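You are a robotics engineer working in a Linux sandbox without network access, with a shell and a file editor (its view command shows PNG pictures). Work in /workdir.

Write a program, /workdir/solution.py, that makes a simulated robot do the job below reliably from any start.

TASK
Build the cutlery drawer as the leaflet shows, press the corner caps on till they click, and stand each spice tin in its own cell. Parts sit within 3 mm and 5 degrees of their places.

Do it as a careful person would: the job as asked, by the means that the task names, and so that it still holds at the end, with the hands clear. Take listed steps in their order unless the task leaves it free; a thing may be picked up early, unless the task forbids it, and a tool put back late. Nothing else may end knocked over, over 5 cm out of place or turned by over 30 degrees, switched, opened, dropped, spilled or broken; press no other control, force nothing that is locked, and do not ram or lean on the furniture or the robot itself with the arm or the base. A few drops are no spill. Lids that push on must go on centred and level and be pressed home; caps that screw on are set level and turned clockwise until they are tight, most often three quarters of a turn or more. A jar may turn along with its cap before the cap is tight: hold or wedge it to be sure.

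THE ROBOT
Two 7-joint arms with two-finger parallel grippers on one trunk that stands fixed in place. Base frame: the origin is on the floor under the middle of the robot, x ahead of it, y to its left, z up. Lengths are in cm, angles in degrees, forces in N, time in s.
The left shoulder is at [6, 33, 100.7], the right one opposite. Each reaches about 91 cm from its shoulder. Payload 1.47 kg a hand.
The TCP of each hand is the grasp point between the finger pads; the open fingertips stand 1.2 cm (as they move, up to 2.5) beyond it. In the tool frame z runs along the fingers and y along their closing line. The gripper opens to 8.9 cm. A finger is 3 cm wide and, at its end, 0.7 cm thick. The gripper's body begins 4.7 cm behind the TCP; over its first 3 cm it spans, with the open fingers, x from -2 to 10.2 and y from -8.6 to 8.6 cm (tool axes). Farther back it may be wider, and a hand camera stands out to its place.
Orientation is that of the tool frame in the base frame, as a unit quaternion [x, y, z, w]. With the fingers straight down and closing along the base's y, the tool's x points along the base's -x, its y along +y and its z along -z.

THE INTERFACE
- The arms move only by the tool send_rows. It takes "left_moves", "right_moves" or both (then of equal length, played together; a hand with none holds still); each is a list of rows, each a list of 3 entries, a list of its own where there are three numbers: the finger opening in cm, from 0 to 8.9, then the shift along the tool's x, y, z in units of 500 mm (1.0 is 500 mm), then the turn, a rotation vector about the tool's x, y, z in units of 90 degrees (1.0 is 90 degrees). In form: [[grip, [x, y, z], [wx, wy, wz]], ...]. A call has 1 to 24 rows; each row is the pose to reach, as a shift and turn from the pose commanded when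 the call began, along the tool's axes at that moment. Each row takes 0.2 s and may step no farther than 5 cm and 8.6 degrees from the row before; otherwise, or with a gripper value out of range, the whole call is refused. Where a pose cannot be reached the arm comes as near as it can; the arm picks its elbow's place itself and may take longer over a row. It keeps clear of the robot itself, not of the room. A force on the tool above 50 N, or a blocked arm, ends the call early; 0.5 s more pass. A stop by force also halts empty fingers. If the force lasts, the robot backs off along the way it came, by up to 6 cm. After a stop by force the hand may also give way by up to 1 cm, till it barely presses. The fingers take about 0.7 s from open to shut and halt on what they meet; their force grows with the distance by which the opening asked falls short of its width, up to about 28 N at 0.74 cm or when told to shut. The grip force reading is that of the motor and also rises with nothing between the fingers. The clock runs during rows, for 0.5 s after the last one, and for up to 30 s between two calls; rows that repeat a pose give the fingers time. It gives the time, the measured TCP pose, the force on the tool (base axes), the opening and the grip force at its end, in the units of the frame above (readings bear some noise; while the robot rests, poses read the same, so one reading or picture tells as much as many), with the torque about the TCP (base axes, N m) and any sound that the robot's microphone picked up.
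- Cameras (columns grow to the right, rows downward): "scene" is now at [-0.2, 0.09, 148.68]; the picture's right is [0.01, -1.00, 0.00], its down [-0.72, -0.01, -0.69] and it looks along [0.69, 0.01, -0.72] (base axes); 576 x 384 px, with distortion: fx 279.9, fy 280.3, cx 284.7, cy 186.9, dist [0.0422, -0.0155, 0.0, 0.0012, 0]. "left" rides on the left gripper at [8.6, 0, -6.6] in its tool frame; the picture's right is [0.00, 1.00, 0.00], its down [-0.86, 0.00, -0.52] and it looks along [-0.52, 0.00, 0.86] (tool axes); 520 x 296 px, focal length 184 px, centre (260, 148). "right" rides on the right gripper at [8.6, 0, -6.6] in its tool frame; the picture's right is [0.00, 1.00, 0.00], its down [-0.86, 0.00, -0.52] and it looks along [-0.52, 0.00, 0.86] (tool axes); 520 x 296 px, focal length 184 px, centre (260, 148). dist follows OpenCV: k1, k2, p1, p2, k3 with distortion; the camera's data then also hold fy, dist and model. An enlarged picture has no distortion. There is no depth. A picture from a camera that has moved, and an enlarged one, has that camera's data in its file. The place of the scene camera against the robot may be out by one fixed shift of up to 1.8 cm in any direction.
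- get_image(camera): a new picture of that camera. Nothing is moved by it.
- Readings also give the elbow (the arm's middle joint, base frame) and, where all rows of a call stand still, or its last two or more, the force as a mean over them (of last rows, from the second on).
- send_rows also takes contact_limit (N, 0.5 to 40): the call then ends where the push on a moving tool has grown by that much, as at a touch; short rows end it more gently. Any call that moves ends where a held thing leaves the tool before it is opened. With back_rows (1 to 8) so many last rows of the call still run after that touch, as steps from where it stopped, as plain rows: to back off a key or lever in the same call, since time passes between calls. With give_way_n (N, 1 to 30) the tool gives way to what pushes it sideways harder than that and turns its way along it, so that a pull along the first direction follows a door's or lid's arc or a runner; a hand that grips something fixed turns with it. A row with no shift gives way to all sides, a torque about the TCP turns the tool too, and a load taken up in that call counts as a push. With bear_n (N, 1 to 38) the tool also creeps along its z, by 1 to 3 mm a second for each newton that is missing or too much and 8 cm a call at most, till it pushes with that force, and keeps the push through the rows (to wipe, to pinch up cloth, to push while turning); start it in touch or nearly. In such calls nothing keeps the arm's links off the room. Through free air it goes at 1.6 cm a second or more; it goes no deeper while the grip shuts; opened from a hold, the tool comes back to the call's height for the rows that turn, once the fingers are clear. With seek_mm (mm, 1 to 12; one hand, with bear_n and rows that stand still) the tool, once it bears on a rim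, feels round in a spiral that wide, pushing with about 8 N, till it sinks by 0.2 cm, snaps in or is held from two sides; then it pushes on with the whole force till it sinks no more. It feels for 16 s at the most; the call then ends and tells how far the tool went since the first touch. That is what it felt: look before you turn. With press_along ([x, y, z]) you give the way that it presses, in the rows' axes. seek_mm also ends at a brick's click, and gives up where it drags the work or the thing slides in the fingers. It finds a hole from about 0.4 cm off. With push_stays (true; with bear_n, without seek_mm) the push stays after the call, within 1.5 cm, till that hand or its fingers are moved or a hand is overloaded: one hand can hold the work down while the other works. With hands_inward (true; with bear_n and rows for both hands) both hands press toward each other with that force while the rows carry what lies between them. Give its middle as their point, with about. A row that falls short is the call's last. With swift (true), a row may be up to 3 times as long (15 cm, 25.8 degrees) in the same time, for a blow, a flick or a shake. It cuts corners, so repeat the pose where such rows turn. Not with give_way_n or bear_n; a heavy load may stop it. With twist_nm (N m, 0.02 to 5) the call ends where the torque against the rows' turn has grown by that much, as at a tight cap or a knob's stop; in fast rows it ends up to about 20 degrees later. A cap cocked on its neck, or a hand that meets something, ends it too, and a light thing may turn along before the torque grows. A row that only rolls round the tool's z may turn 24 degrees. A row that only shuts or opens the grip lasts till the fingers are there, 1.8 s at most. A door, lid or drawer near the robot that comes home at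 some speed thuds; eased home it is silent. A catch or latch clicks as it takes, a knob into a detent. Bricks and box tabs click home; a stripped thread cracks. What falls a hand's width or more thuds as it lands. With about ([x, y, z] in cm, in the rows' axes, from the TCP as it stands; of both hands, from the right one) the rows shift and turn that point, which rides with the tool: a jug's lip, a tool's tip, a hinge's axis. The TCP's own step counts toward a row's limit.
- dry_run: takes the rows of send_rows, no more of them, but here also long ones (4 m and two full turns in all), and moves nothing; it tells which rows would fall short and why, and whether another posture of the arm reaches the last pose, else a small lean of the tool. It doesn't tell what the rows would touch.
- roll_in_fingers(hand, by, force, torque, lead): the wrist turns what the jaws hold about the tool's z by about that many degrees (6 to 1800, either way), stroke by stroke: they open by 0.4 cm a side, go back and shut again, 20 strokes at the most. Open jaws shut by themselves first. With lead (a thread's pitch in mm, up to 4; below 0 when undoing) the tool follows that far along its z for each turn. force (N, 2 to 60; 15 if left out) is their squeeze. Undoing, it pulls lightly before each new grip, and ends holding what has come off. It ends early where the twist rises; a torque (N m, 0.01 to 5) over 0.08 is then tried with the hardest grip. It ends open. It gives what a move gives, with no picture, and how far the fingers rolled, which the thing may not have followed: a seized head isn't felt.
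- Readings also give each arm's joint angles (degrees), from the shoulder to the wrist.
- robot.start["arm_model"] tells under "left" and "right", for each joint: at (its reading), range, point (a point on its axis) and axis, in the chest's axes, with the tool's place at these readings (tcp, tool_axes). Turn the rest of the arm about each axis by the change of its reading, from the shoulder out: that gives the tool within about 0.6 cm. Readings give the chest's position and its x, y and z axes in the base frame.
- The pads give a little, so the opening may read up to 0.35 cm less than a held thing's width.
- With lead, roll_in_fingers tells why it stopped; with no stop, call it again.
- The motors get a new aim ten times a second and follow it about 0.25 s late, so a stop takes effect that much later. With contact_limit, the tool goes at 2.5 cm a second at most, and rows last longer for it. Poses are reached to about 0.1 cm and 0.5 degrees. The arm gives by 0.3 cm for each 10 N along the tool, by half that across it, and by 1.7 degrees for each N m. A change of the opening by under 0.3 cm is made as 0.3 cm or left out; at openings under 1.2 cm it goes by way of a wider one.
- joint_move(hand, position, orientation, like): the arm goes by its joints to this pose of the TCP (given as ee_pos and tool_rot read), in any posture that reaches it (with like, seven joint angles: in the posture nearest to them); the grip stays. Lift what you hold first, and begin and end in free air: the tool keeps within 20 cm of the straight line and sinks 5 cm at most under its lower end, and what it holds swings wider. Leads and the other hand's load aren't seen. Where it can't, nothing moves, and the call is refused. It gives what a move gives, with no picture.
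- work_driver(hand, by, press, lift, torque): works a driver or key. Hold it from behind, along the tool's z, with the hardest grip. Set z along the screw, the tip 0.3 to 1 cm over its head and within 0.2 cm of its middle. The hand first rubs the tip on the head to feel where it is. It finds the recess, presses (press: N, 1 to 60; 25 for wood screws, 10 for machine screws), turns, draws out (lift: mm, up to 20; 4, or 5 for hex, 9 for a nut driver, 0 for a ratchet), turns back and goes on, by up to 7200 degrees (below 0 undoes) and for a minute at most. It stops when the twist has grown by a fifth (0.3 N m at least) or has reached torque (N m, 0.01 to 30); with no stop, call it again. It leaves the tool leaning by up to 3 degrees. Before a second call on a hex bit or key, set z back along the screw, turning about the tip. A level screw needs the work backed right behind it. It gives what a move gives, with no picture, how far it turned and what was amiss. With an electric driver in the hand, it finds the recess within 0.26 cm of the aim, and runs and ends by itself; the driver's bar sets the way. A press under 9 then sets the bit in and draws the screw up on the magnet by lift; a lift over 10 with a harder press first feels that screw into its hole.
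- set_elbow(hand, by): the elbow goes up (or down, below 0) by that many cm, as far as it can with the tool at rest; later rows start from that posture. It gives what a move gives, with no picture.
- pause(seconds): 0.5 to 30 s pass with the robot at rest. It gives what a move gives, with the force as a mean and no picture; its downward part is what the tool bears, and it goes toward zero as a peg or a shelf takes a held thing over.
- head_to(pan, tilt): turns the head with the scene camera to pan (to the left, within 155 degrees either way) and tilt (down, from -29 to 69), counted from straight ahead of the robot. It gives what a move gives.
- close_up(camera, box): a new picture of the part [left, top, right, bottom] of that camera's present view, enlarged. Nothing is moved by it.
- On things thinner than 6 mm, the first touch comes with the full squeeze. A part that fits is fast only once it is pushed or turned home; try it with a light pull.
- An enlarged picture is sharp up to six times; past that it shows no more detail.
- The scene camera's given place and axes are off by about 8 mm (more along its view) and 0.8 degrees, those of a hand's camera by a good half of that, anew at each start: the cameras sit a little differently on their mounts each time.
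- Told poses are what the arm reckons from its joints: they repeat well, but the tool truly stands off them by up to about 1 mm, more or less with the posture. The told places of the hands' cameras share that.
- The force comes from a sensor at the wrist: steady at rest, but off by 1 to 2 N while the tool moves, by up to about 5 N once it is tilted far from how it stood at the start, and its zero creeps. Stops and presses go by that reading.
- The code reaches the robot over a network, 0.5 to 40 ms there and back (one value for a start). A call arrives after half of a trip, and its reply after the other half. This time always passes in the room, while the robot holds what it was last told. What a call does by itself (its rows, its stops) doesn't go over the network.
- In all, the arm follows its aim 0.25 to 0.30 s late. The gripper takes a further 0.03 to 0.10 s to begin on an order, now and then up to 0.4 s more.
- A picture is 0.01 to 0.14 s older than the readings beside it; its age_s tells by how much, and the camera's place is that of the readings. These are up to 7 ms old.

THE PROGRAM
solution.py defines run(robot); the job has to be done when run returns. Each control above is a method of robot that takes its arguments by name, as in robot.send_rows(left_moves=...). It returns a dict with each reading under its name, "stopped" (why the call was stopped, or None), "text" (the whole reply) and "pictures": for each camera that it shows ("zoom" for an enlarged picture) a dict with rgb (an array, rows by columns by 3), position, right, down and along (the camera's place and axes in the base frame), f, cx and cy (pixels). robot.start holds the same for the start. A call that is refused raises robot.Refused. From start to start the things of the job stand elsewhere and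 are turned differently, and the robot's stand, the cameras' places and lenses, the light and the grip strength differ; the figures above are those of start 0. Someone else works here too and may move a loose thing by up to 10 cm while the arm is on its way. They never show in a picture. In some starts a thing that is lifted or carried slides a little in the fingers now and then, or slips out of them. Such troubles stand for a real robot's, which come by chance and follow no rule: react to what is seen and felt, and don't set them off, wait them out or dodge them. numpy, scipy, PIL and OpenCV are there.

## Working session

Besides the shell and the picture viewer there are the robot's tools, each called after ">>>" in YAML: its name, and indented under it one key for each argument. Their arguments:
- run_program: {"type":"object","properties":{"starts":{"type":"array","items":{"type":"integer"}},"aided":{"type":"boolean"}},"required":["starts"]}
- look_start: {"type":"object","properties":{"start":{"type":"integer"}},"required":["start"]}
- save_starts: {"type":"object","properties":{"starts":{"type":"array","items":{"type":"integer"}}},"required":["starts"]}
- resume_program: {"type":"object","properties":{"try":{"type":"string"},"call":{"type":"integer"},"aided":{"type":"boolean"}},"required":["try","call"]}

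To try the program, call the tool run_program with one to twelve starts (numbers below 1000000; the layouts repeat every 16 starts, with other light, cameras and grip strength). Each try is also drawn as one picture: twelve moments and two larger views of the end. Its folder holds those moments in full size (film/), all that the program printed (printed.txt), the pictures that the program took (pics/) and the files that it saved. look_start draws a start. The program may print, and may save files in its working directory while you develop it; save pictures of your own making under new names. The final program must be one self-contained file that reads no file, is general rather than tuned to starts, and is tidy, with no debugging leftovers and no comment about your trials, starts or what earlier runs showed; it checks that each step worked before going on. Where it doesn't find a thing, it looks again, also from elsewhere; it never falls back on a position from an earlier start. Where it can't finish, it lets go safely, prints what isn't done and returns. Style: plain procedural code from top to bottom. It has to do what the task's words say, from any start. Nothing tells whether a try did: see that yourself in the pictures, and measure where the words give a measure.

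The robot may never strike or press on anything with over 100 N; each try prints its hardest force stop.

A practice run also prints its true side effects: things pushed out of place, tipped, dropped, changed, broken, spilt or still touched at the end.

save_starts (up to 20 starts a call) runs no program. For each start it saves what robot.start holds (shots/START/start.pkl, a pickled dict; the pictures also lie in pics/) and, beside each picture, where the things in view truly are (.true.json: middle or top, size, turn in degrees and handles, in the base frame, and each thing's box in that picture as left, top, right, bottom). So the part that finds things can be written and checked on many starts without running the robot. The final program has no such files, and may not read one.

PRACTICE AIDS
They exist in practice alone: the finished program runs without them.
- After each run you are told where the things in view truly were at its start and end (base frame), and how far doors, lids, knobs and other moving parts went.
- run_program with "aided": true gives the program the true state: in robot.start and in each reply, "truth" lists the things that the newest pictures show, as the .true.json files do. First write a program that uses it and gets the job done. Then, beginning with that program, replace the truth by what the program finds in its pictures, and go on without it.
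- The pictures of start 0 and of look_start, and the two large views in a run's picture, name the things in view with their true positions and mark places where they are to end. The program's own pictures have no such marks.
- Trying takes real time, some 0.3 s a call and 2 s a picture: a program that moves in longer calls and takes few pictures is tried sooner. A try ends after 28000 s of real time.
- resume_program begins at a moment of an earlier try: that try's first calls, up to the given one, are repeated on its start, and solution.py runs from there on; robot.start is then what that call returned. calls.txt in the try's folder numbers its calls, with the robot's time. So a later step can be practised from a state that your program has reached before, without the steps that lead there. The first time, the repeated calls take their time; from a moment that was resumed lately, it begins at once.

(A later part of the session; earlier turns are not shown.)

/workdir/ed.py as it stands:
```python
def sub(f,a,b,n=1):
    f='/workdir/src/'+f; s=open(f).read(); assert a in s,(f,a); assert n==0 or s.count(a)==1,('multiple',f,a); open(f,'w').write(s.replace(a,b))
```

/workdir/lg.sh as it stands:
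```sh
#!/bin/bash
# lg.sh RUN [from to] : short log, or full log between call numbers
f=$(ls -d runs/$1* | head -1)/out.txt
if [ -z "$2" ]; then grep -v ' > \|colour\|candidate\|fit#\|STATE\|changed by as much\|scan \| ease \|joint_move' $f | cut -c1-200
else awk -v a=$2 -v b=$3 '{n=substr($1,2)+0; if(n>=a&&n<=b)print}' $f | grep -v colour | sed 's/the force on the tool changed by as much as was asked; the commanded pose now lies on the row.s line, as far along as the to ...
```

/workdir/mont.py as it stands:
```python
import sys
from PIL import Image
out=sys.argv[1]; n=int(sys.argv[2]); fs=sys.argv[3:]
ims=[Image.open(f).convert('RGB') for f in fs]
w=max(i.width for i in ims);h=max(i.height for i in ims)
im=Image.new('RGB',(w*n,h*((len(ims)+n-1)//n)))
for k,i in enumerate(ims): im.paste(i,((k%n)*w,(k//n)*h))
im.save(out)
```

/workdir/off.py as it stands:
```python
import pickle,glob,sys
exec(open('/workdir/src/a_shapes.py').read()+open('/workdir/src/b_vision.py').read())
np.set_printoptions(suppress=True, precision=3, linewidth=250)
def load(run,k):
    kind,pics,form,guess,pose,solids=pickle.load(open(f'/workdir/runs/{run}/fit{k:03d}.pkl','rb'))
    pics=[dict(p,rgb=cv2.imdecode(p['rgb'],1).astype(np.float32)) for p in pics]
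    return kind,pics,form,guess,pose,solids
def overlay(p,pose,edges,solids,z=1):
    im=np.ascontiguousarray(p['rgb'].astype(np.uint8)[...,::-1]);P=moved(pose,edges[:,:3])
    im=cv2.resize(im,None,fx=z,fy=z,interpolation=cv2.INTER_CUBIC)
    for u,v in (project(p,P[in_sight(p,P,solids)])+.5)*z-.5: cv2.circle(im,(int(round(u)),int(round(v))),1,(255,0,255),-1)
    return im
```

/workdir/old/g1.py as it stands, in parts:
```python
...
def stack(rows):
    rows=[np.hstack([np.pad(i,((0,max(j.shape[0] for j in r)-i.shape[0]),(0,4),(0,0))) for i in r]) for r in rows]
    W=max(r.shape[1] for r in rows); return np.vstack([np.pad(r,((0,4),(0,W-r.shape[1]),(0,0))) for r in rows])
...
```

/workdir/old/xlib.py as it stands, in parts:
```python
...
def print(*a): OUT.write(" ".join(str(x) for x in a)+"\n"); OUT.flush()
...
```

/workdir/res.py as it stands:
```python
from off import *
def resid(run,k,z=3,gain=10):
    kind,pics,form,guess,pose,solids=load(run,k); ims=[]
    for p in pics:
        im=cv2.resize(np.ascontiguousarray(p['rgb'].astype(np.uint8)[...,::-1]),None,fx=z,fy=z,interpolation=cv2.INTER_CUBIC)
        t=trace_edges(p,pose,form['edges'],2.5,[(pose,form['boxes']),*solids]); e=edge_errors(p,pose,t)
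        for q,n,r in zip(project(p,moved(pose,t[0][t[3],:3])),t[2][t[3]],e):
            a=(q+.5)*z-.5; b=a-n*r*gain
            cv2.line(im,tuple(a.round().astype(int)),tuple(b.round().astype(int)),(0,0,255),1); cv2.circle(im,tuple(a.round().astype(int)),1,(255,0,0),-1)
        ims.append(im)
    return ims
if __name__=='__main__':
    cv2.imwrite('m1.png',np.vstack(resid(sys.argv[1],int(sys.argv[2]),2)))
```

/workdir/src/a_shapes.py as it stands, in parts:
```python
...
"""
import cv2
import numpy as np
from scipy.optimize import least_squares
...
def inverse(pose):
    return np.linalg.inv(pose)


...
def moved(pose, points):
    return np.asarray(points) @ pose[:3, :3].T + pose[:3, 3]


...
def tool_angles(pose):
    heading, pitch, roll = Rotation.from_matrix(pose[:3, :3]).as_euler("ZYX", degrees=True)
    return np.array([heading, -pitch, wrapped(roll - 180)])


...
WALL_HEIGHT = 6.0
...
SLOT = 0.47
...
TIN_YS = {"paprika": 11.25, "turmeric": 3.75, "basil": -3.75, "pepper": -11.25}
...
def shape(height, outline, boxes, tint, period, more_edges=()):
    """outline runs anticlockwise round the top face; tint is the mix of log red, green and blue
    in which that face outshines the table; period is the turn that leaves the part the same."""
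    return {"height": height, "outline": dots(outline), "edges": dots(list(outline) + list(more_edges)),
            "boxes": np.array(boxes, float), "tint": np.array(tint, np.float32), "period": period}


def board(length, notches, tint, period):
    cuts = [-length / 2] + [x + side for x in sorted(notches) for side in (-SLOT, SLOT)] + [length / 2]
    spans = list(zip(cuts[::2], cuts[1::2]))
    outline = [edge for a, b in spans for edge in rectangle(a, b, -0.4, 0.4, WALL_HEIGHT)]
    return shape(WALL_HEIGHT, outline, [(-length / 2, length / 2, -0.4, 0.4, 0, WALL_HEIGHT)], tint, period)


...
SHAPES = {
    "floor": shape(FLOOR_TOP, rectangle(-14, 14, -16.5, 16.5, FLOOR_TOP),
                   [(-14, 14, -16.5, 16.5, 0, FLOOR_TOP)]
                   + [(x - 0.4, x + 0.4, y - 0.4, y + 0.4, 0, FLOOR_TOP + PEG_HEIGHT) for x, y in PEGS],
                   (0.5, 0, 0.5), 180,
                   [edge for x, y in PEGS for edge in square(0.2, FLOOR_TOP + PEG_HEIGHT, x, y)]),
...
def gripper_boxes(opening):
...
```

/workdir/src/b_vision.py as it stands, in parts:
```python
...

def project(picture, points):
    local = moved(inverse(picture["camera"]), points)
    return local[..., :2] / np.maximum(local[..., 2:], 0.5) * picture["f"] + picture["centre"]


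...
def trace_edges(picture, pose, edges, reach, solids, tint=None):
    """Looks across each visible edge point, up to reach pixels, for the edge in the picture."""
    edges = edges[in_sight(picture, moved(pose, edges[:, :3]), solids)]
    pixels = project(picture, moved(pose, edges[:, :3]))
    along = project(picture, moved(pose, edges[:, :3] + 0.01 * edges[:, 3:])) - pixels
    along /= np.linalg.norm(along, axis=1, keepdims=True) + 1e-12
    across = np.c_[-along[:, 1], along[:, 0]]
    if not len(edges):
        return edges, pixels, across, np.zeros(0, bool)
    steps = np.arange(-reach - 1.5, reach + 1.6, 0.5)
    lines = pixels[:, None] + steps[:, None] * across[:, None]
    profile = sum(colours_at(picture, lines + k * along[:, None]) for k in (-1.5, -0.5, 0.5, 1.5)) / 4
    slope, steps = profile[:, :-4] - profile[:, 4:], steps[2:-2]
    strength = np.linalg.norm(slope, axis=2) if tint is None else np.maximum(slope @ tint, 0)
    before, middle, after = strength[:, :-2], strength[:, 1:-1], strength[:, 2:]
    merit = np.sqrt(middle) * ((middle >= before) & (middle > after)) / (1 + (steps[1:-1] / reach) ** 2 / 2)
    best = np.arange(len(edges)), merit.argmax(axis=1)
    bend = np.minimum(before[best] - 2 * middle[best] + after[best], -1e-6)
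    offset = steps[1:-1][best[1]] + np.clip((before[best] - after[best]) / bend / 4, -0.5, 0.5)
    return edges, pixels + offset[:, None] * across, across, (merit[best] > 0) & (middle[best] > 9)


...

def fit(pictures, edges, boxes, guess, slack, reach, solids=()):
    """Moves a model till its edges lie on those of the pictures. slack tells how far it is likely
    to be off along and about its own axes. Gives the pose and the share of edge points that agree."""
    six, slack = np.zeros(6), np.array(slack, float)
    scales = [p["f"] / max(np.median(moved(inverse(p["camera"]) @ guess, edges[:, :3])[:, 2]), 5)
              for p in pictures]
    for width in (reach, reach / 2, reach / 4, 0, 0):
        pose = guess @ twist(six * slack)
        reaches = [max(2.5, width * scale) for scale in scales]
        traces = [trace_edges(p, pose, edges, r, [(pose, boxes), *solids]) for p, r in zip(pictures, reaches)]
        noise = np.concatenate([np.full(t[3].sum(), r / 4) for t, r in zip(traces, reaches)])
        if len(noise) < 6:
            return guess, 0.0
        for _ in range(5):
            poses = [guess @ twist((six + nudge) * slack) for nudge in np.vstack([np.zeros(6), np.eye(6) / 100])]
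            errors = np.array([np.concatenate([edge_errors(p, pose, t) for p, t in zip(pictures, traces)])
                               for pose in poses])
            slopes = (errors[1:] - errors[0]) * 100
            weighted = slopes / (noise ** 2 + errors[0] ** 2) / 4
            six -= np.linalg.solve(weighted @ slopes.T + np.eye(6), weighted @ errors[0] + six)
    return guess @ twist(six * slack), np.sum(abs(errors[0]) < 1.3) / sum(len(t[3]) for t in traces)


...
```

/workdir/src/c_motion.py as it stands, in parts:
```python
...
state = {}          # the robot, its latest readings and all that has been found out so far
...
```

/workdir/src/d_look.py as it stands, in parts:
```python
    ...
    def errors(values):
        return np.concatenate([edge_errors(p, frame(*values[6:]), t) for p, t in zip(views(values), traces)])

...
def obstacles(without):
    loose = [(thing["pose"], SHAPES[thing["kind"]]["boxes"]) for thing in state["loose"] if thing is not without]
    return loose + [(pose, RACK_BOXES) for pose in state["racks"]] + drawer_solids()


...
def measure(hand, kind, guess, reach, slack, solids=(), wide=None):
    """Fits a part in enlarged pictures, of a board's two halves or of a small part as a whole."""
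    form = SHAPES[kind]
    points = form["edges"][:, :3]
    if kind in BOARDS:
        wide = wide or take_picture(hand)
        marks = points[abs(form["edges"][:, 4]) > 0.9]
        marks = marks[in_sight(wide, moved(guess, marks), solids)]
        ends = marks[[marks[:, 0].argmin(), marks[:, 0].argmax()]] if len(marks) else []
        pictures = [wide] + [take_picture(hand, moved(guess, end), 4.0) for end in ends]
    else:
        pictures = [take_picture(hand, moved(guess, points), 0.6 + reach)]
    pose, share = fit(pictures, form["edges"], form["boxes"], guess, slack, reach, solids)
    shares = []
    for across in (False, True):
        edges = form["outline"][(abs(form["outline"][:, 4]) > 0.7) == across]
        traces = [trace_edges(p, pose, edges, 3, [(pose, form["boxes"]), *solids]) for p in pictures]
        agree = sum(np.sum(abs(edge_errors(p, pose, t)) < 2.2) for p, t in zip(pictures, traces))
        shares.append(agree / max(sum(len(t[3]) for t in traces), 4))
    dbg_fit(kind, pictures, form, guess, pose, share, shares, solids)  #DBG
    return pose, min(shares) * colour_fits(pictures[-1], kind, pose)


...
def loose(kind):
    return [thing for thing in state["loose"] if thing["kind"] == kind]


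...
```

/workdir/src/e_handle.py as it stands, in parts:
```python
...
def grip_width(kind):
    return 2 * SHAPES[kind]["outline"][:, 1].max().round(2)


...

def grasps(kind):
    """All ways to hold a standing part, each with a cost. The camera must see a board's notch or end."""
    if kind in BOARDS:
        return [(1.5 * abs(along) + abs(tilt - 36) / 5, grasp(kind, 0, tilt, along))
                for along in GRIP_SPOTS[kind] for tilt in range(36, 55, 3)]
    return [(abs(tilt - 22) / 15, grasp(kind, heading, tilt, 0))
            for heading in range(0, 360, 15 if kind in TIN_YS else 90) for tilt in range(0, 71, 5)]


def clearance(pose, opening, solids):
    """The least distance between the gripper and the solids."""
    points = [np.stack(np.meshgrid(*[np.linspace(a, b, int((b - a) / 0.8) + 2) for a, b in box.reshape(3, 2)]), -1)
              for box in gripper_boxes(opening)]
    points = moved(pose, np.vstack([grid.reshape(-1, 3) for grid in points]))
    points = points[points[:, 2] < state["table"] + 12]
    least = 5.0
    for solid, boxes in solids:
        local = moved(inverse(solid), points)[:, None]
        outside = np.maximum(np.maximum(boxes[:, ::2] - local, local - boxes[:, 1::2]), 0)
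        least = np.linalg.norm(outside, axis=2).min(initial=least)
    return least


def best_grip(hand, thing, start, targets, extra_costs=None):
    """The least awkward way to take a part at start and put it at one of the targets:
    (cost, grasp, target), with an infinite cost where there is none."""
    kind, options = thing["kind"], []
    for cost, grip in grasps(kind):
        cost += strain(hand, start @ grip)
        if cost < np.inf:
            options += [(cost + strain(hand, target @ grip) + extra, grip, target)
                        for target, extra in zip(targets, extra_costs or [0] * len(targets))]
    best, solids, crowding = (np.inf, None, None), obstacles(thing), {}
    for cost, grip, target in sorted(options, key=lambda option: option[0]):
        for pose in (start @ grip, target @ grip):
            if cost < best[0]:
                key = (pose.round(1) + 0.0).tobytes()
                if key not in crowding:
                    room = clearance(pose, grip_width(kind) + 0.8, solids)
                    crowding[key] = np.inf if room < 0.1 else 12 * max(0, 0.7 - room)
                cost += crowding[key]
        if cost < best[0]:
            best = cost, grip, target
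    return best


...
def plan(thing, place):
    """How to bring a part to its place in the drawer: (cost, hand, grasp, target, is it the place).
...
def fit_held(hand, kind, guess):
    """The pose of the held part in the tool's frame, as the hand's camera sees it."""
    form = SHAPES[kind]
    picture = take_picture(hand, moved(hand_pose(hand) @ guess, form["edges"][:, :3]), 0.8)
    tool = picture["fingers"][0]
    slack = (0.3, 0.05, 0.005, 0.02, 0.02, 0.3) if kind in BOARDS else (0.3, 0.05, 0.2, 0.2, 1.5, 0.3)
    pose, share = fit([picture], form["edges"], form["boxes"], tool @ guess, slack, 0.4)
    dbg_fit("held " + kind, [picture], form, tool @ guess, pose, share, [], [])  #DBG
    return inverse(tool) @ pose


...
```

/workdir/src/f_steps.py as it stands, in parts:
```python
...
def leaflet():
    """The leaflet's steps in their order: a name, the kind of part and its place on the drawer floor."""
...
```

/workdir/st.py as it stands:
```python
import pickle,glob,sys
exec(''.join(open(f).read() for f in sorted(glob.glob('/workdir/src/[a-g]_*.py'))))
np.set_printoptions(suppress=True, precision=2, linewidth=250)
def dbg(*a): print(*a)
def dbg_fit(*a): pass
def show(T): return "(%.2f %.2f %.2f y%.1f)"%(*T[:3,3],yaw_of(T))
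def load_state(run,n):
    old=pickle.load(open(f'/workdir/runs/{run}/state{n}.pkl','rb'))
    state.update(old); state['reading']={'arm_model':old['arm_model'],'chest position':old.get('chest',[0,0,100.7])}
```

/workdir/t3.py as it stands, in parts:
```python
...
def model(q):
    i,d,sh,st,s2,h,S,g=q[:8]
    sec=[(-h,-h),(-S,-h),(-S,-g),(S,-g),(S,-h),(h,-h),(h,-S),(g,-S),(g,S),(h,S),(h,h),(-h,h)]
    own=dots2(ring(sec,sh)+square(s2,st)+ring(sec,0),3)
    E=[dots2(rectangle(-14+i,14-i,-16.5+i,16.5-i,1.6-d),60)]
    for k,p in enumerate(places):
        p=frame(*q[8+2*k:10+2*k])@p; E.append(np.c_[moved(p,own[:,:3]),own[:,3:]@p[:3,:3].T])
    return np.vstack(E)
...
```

```bash
cd /workdir; ./lg.sh 016;  grep -c ' ease ' runs/016*/out.txt
```

```text
[238 301s] plan long wall (69.48 20.14 74.22 y0.1) 7.98 left -0.59 [ 0.11 36.    0.  ] [-81.33  36.    -0.  ] True
[243 307s] SETBACK back wall the long wall is not where it was
[245 310s] plan long wall (69.49 24.17 74.24 y0.1) 8.18 left -0.59 [ 0.03 36.    0.17] [-81.33  36.    -0.  ] True
[253 317s] picked long wall 0.79 28.0
[257 325s] hold shift 8.53
[262 328s] lined up [ 0.01 -0.01 -0.01  0.04  0.08  0.11]
[278 350s] set_down -0.06 [ 0.2 -0.1  0.9]
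[284 354s] confirm back wall [ 0.1   0.05 -0.01 -0.01  0.01 -0.15] 0.97
[291 359s] plan long wall (69.54 20.20 74.32 y0.1) 0.14 left -0.59 [-0.05 36.    0.28] [-81.26  36.    -0.  ] True
[300 368s] picked long wall 0.79 27.7
[304 375s] hold shift 0.51
[309 378s] lined up [-0.05 -0.    0.02 -0.    0.19  0.05]
[325 400s] set_down 0.08 [ 0.1 -0.1  0.5]
[331 404s] confirm front wall [ 0.02  0.06  0.01 -0.01 -0.01  0.  ] 0.95
[331 404s] plan short wall (69.43 28.15 74.32 y0.1) 5.64 left -0.59 [ 0.25 36.   -0.25] [ 8.77 36.    0.  ] True
[340 414s] picked short wall 0.79 27.3
[343 420s] hold shift 1.34
[347 422s] lined up [-0.08  0.   -0.04 -0.14  0.05 -0.09]
[362 443s] set_down 0.04 [-0.6  0.5  0. ]
[368 447s] confirm right wall [-0.13  0.06 -0.03 -0.01  0.03 -0.04] 0.83
[368 447s] plan short wall (69.48 32.18 74.27 y0.1) 0.43 left -0.59 [ 0.08 36.    0.09] [ 8.71 36.   -0.  ] True
[378 459s] picked short wall 0.79 28.0
[381 463s] hold shift 1.05
[386 467s] lined up [-0.02 -0.05 -0.03  0.01  0.   -0.16]
[402 488s] set_down -0.02 [-0.9  0.6 -0.1]
[408 492s] confirm left wall [-0.02 -0.03 -0.01  0.    0.02 -0.26] 0.91
[415 509s] plan cap (66.83 43.03 73.90 y80.1) 17.14 left 0.00 [-9.87 20.   -0.  ] [-81.29  20.    -0.  ] False
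[417 516s] SETBACK back right cap the cap is not where it was
[424 531s] plan cap (71.44 38.24 73.90 y77.3) 17.14 left 0.00 [-12.68  20.    -0.  ] [-81.29  20.    -0.  ] False
[426 538s] SETBACK back right cap the cap is not where it was
[434 553s] plan cap (66.85 43.05 73.90 y80.1) 17.14 left 0.00 [-9.9 20.  -0. ] [-81.29  20.    -0.  ] False
[436 559s] SETBACK back right cap the cap is not where it was
56
```

```bash
cd /workdir; grep ' ease ' runs/016*/out.txt | sed 's/  */ /g' | awk '{print}' | cut -c1-110 | grep -v '\] 0$' ; ./lg.sh 016 262 278 | grep ease; ./lg.sh 016 347 362 | grep ease; grep 'fit#' runs/016*/out.txt | sed 's/  */ /g' | grep '^\[\(243\|417\|426\|436\)'; cd runs/016*; python3 ../../mont.py ../../m1.png 1 fit001.jpg; ls fit*.jpg | tail -1
```

```text
[263 329s] ease 6.61 [ 0.28 -0.14 0.2 ] [0.01 0.05 0.01] [ 0.02 -0.04] 0
[264 330s] ease 6.22 [0.11 0.08 0.1 ] [-0.03 0.03 -0.01] [-0.07 0.02] 0
[265 332s] ease 5.98 [ 0.4 -0.06 0.2 ] [-0.03 0.08 -0.01] [-0.06 -0. ] 0
[266 333s] ease 5.77 [ 0.17 -0.23 0.2 ] [0.02 0.04 0.03] [-0.04 -0.02] 0
[267 334s] ease 5.53 [0.11 0.08 0.2 ] [-0.02 0.03 -0.01] [-0.02 -0.02] 0
[268 335s] ease 5.40 [0.21 0.07 0.3 ] [-0.01 0.06 0. ] [-0. -0.] 0
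[269 337s] ease 4.77 [ 0.27 -0.24 0.3 ] [0.01 0.06 0.02] [ 0.02 -0.01] 0
[270 338s] ease 4.19 [-0. -0. 0.4] [-0.03 0.03 0. ] [ 0.01 -0.01] 0
[271 339s] ease 3.58 [ 0.18 -0.13 0.3 ] [0.02 0.05 0.02] [ 0.04 -0.01] 0
[272 341s] ease 3.05 [0.21 0.07 0.2 ] [-0.01 0.04 0.01] [-0.08 0.05] 0
[273 342s] ease 2.45 [ 0.07 -0.21 0.1 ] [0.02 0.03 0.02] [-0.06 0.03] 0
[274 343s] ease 1.83 [0.41 0.04 0.1 ] [-0. 0.05 0. ] [-0.07 0.04] 0
[275 345s] ease 1.24 [0.21 0.07 0.1 ] [-0.02 0.02 0. ] [-0.04 0. ] 0
[276 346s] ease 0.66 [0.33 0.15 0.2 ] [-0.02 0.05 -0.01] [-0.02 0.01] 0
[348 424s] ease 6.57 [-0.06 -0.4 -0.1 ] [ 0.04 -0.02 0.02] [-0.04 0.03] 0
[349 425s] ease 6.25 [ 0.17 -0.23 0.1 ] [0.01 0.02 0. ] [-0.04 0.01] 0
[350 426s] ease 6.04 [-0.11 -0.08 0.1 ] [ 0.01 -0. -0.01] [-0.05 0. ] 0
[351 427s] ease 5.84 [-0.24 -0.27 0.2 ] [ 0.03 -0.02 0.01] [-0.05 0.04] 0
[352 428s] ease 5.66 [ 0.05 -0.31 0.1 ] [0.03 0.03 0.02] [-0.08 0.03] 0
[353 430s] ease 5.36 [-0.11 -0.08 0.3 ] [0. 0. 0.] [-0.07 0.03] 0
[354 431s] ease 4.76 [ 0.08 -0.11 0.1 ] [0.01 0.03 0. ] [-0.05 0.03] 0
[355 432s] ease 4.11 [-0.14 -0.28 0.1 ] [ 0.03 -0. 0.01] [-0.03 0.03] 0
[356 433s] ease 3.60 [ 0.18 -0.13 -0. ] [0.01 0.02 0. ] [-0.04 0.02] 0
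[357 435s] ease 2.97 [ 0.14 -0.43 0.1 ] [0.03 0.02 0.02] [-0.06 0.06] 0
[358 436s] ease 2.38 [ 0.05 -0.31 0.1 ] [0.01 0.02 0.01] [-0.06 0.06] 0
[359 437s] ease 1.79 [ 0.15 -0.33 0.2 ] [0.04 0.03 0.02] [-0.04 0.03] 0
[360 438s] ease 1.19 [ 0.08 -0.11 0.2 ] [0.01 0.04 0. ] [-0.03 0.05] 0
[361 440s] ease 0.53 [-0.11 -0.08 0.2 ] [ 0. 0.03 -0.01] [-0.03 0.04] 0
[243 307s] fit#1 long wall (69.55 20.15 74.22 y0.1) d [ 0.07 0.01 0. -0.04 -0. -0.05] 0.75 [0.99 0.49]
[417 516s] fit#28 cap (66.89 43.05 73.91 y80.2) d [ 0.03 -0.05 0.01 -0. -0. 0.02] 0.62 [0.5 1. ]
[426 538s] fit#32 cap (71.52 38.25 73.93 y77.4) d [ 0.03 -0.08 0.03 -0. -0. 0.06] 0.64 [0.56 1. ]
[436 559s] fit#37 cap (66.90 43.01 73.92 y80.0) d [-0.03 -0.06 0.01 -0. -0. -0.06] 0.67 [0.56 1. ]
fit037.jpg
```

```bash
cd /workdir; cat > t2.py <<'E'
from res import *
a=resid('016_start3',28,3,5)[0][150:738,450:1110]; b=resid('016_start3',32,3,5)[0][150:738,450:1110]
w=resid('016_start3',1,3,5)
cv2.imwrite('m1.png',np.vstack([np.hstack([a,b]),np.hstack([w[1][150:738,450:1110],w[2][150:738,450:1110]])]))
E
python3 t2.py
```

```text
(no output)
```

View /workdir/m1.png

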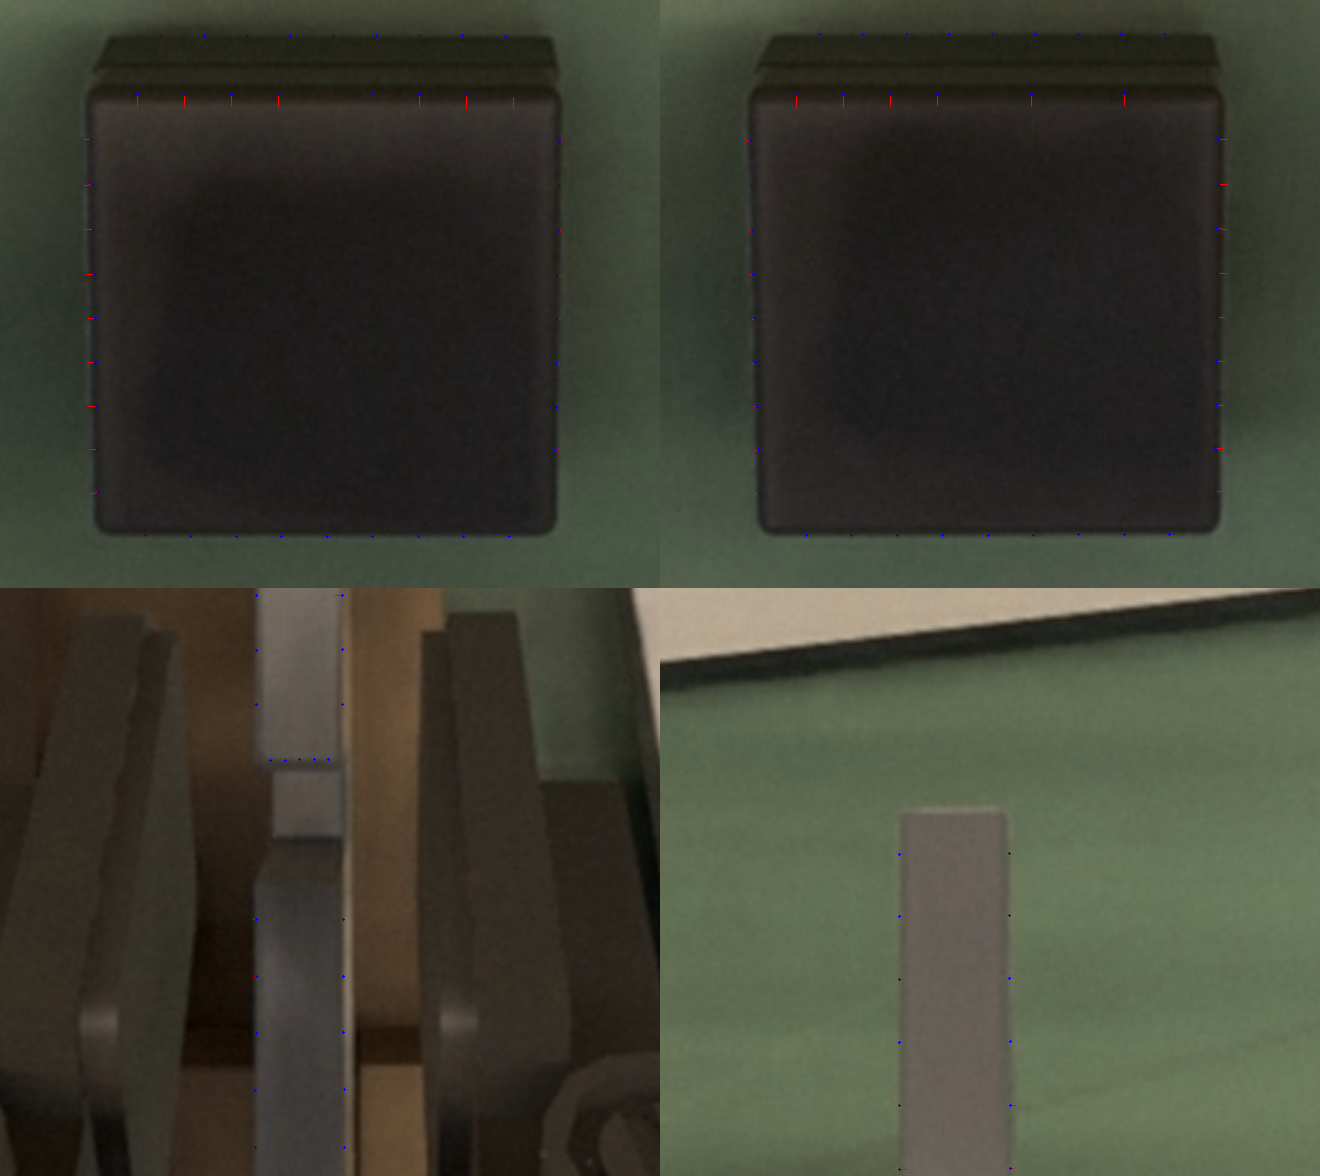

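```bash
cd /workdir; python3 - <<'E'
from ed import sub
sub('a_shapes.py','for side in (-SLOT, SLOT)]','for side in (-0.52, 0.52)]')
sub('a_shapes.py','''    return shape(WALL_HEIGHT, outline, [(-length / 2, length / 2, -0.4, 0.4, 0, WALL_HEIGHT)], tint, period)''',
'''    ends = [outline[3], outline[-3]]
    return shape(WALL_HEIGHT, outline, [(-length / 2, length / 2, -0.4, 0.4, 0, WALL_HEIGHT)], tint, period, ends * 3)''')
sub('b_vision.py','''(merit[best] > 0) & (middle[best] > 9)''','''clear''')
sub('b_vision.py','''    return edges, pixels + offset''','''    clear = (merit[best] > 0) & (middle[best] > 5 + 0.03 * profile.mean(axis=(1, 2)))
    return edges, pixels + offset''')
sub('b_vision.py','for width in (reach, reach / 2, reach / 4, 0, 0):','for width in (reach, reach / 2, reach / 4, 0, 0):')
sub('b_vision.py','reaches = [max(2.5, width * scale) for scale in scales]','reaches = [max(2.5, max(width, ROUNDING) * scale_of(p, pose, edges)) for p in pictures]')
sub('b_vision.py','''    scales = [p["f"] / max(np.median(moved(inverse(p["camera"]) @ guess, edges[:, :3])[:, 2]), 5)
              for p in pictures]
''','')
sub('b_vision.py','np.sum(abs(errors[0]) < 1.3)','np.sum(abs(errors[0]) < 2.4 * noise)')
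sub('b_vision.py','''def fit(''','''def scale_of(picture, pose, edges):
    """Pixels per cm at a model."""
    return picture["f"] / max(np.median(moved(inverse(picture["camera"]) @ pose, edges[:, :3])[:, 2]), 5)


def telling_edges(kind, pose, picture):
    """A part's edges; of caps and lids, which are rounded, only those of the silhouette."""
    edges = SHAPES[kind]["edges"]
    if kind != "cap" and kind not in TIN_YS:
        return edges
    sight = moved(inverse(pose), picture["camera"][:3, 3]) - edges[:, :3]
    side_shows = sight[:, 0] * edges[:, 4] > sight[:, 1] * edges[:, 3]
    return edges[side_shows != np.isclose(edges[:, 2], SHAPES[kind]["height"])]


def fit(''')
sub('b_vision.py','''
def project(''','''
ROUNDING = 0.1      # how far a seen edge may lie from the model's sharp one


def project(''')
s=open('src/d_look.py').read()
a=s.index('    pose, share = fit(pictures, form["edges"]'); b=s.index('    dbg_fit(kind')
s=s[:a]+'''    edges = telling_edges(kind, guess, pictures[0])
    pose, share = fit(pictures, edges, form["boxes"], guess, slack, reach, solids)
    edges = form["outline"] if kind == "post" else edges
    shares = []
    for across in (False, True):
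        traces = [trace_edges(p, pose, edges[(abs(edges[:, 4]) > 0.7) == across],
                              max(3, 1.3 * ROUNDING * scale_of(p, pose, edges)), [(pose, form["boxes"]), *solids])
                  for p in pictures]
        shares.append(sum(t[3].sum() for t in traces) / max(sum(len(t[3]) for t in traces), 4))
'''+s[b:]
s=s.replace('dbg_fit(kind, pictures, form,','dbg_fit(kind, pictures, dict(form, edges=edges),')
open('src/d_look.py','w').write(s)
sub('e_handle.py','fit([picture], form["edges"],','fit([picture], telling_edges(kind, tool @ guess, picture),')
s=open('src/e_handle.py').read()
a=s.index('def clearance('); b=s.index('def best_grip')
s=s[:a]+'''@lru_cache
def gripper_points(opening):
    grids = [np.meshgrid(*[np.linspace(a, b, int((b - a) / (0.8 if box[5] > -4 else 1.6)) + 2)
                           for a, b in box.reshape(3, 2)]) for box in gripper_boxes(opening)]
    return np.vstack([np.stack(grid, axis=-1).reshape(-1, 3) for grid in grids])


def clearance(pose, opening, solids):
    """The least distance between the gripper and the solids, as far as it is under 1 cm."""
    points = moved(pose, gripper_points(opening))
    points = points[points[:, 2] < state["table"] + 11]
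    least = 1.0
    for solid, boxes in solids:
        local = (points - solid[:3, 3]) @ solid[:3, :3]
        near = local[np.all((local > boxes[:, ::2].min(axis=0) - 1) & (local < boxes[:, 1::2].max(axis=0) + 1), axis=1)]
        outside = np.maximum(np.maximum(boxes[:, ::2] - near[:, None], near[:, None] - boxes[:, 1::2]), 0)
        least = np.linalg.norm(outside, axis=2).min(initial=least)
    return least


'''+s[b:]
s=s.replace('def grasps(kind)','@lru_cache\ndef grasps(kind)')
open('src/e_handle.py','w').write(s)
sub('a_shapes.py','import cv2\n','from functools import lru_cache\n\nimport cv2\n')
E
cat > t2.py <<'E'
from st import *
import time
load_state('016_start3',408)
for name,kind,place in leaflet():
    if kind in('cap','basil','paprika'):
        for t in loose(kind):
            t0=time.time(); c,h,g,T,f=plan(t,place); print(name,show(t['pose']),round(c,1),h,tool_angles(t['pose']@g),tool_angles(T@g),f,round(time.time()-t0,2),clearance(T@g,grip_width(kind)+.8,obstacles(t)))
E
python3 t2.py; grep -l . runs/011*/fit0{0,1}*.jpg >/dev/null; grep 'fit#.*\(papr\|turm\|basil\|pepp\)' runs/011*/out.txt | cut -c1-150
```

```text
back right cap (66.90 43.01 73.92 y80.1) 17.1 left [-9.86 20.   -0.  ] [-81.29  20.    -0.  ] False 0.92 0.32766478486590245
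back right cap (71.49 38.26 73.91 y77.3) 17.1 left [-12.68  20.    -0.  ] [-81.29  20.    -0.  ] False 0.88 0.32766478486590245
back right cap (73.86 49.65 73.93 y23.1) 17.1 left [23.11 20.   -0.  ] [-51.29  20.     0.  ] False 0.86 0.3276647848659078
back right cap (57.32 48.12 73.92 y57.1) 17.4 left [-32.9  20.   -0. ] [-81.29  20.    -0.  ] False 0.9 0.32766478486590245
front right cap (66.90 43.01 73.92 y80.1) 1.7 left [-9.86 20.   -0.  ] [-81.29  20.    -0.  ] True 0.03 0.5677990237613827
front right cap (71.49 38.26 73.91 y77.3) 1.7 left [-12.68  20.    -0.  ] [-81.29  20.    -0.  ] True 0.04 0.5677990237613827
front right cap (73.86 49.65 73.93 y23.1) 1.7 left [23.11 20.   -0.  ] [-81.29  20.    -0.  ] True 0.03 0.5677990237613827
front right cap (57.32 48.12 73.92 y57.1) 2.0 left [-32.9  20.   -0. ] [-81.29  20.    -0.  ] True 0.03 0.5677990237613827
front left cap (66.90 43.01 73.92 y80.1) 2.9 left [-9.86  5.   -0.  ] [8.71 5.   0.  ] True 0.04 0.5788920101061027
front left cap (71.49 38.26 73.91 y77.3) 2.9 left [-12.68   5.    -0.  ] [8.71 5.   0.  ] True 0.04 0.5788920101061027
front left cap (73.86 49.65 73.93 y23.1) 3.1 left [23.11 15.   -0.  ] [-81.29  15.    -0.  ] True 0.03 0.544865258542958
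front left cap (57.32 48.12 73.92 y57.1) 2.9 left [-32.9   5.   -0. ] [8.71 5.   0.  ] True 0.04 0.5788920101061027
back left cap (66.90 43.01 73.92 y80.1) 1.1 left [-9.86 20.   -0.  ] [ 8.71 20.    0.  ] True 0.02 0.6187549210113309
back left cap (71.49 38.26 73.91 y77.3) 1.1 left [-12.68  20.    -0.  ] [ 8.71 20.    0.  ] True 0.02 0.6187549210113309
back left cap (73.86 49.65 73.93 y23.1) 1.1 left [23.11 20.   -0.  ] [ 8.71 20.    0.  ] True 0.02 0.6187549210113309
back left cap (57.32 48.12 73.92 y57.1) 1.4 left [-32.9  20.   -0. ] [ 8.71 20.    0.  ] True 0.02 0.6187549210113309
paprika tin (71.57 -43.95 73.94 y3.3) 1.2 right [-41.74  40.    -0.  ] [38.71 40.    0.  ] True 0.1 0.7826098382436039
basil tin (78.52 -40.17 73.95 y-1.4) 0.2 right [-1.42 25.   -0.  ] [23.71 25.    0.  ] True 0.07 1.0
[67 98s]    fit#9 turmeric (56.05 -42.73 73.94 y-4.4) d [-0.05 -0.13 -0.02  0.   -0.   -4.38] 0.99 [1.   0.97]
[68 98s]    fit#10 pepper (65.19 -43.11 73.95 y-0.2) d [ 0.09 -0.11 -0.01 -0.   -0.   -0.21] 0.76 [0.88 0.75]
[71 100s]    fit#11 pepper (71.57 -43.95 73.92 y5.7) d [ 0.07 -0.05 -0.04 -0.    0.    5.75] 0.96 [1. 1.]
[72 100s]    fit#12 paprika (71.57 -43.95 73.94 y3.3) d [ 0.07 -0.05 -0.02 -0.    0.    3.26] 0.94 [1. 1.]
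[73 100s]    fit#13 basil (78.52 -40.17 73.95 y-1.4) d [ 0.22  0.03 -0.01  0.    0.   -1.42] 0.82 [0.94 0.9 ]
[74 100s]    fit#14 pepper (65.28 -43.18 73.93 y-6.0) d [-0.02  0.02 -0.03  0.   -0.   -5.96] 1.00 [1. 1.]
```

```bash
cd /workdir && ls && ls runs && wc -l src/* && cat build.sh lg.sh
```

```text
build.sh
cal005.pkl
ed.py
lg.sh
m1.png
m2.png
mont.py
off.py
old
pics
r.py
res.py
runs
shots
solution.py
src
st.py
start0
t1.py
t2.py
t3.py
tr.py
002_start3
003_start2
004_start2
005_start11
005_start2
005_start4
006_start2
007_start2
008_start2
009_start2
010_start3
011_start3
012_start3
013_start3
014_start3
015_start3
016_start3
  178 src/a_shapes.py
  138 src/b_vision.py
  157 src/c_motion.py
  208 src/d_look.py
  177 src/e_handle.py
  208 src/f_steps.py
   29 src/g_run.py
   45 src/z_dbg.py
 1140 total
#!/bin/bash
# ./build.sh [final | extra.py]
if [ "$1" = final ]; then cat src/[a-g]_*.py | grep -v '#DBG' > solution.py
else cat src/[a-g]_*.py src/z_dbg.py $1 > solution.py; fi
python3 -c "import ast;ast.parse(open('solution.py').read())"; wc -l solution.py; date
#!/bin/bash
# lg.sh RUN [from to] : short log, or full log between call numbers
f=$(ls -d runs/$1* | head -1)/out.txt
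if [ -z "$2" ]; then grep -v ' > \|colour\|candidate\|fit#\|STATE\|changed by as much\|scan \| ease \|joint_move' $f | cut -c1-200
else awk -v a=$2 -v b=$3 '{n=substr($1,2)+0; if(n>=a&&n<=b)print}' $f | grep -v colour | sed 's/the force on the tool changed by as much as was asked; the commanded pose now lies on the row.s line, as far along as the tool got/TOUCH/; s/  */ /g' | cut -c1-220; fi
```

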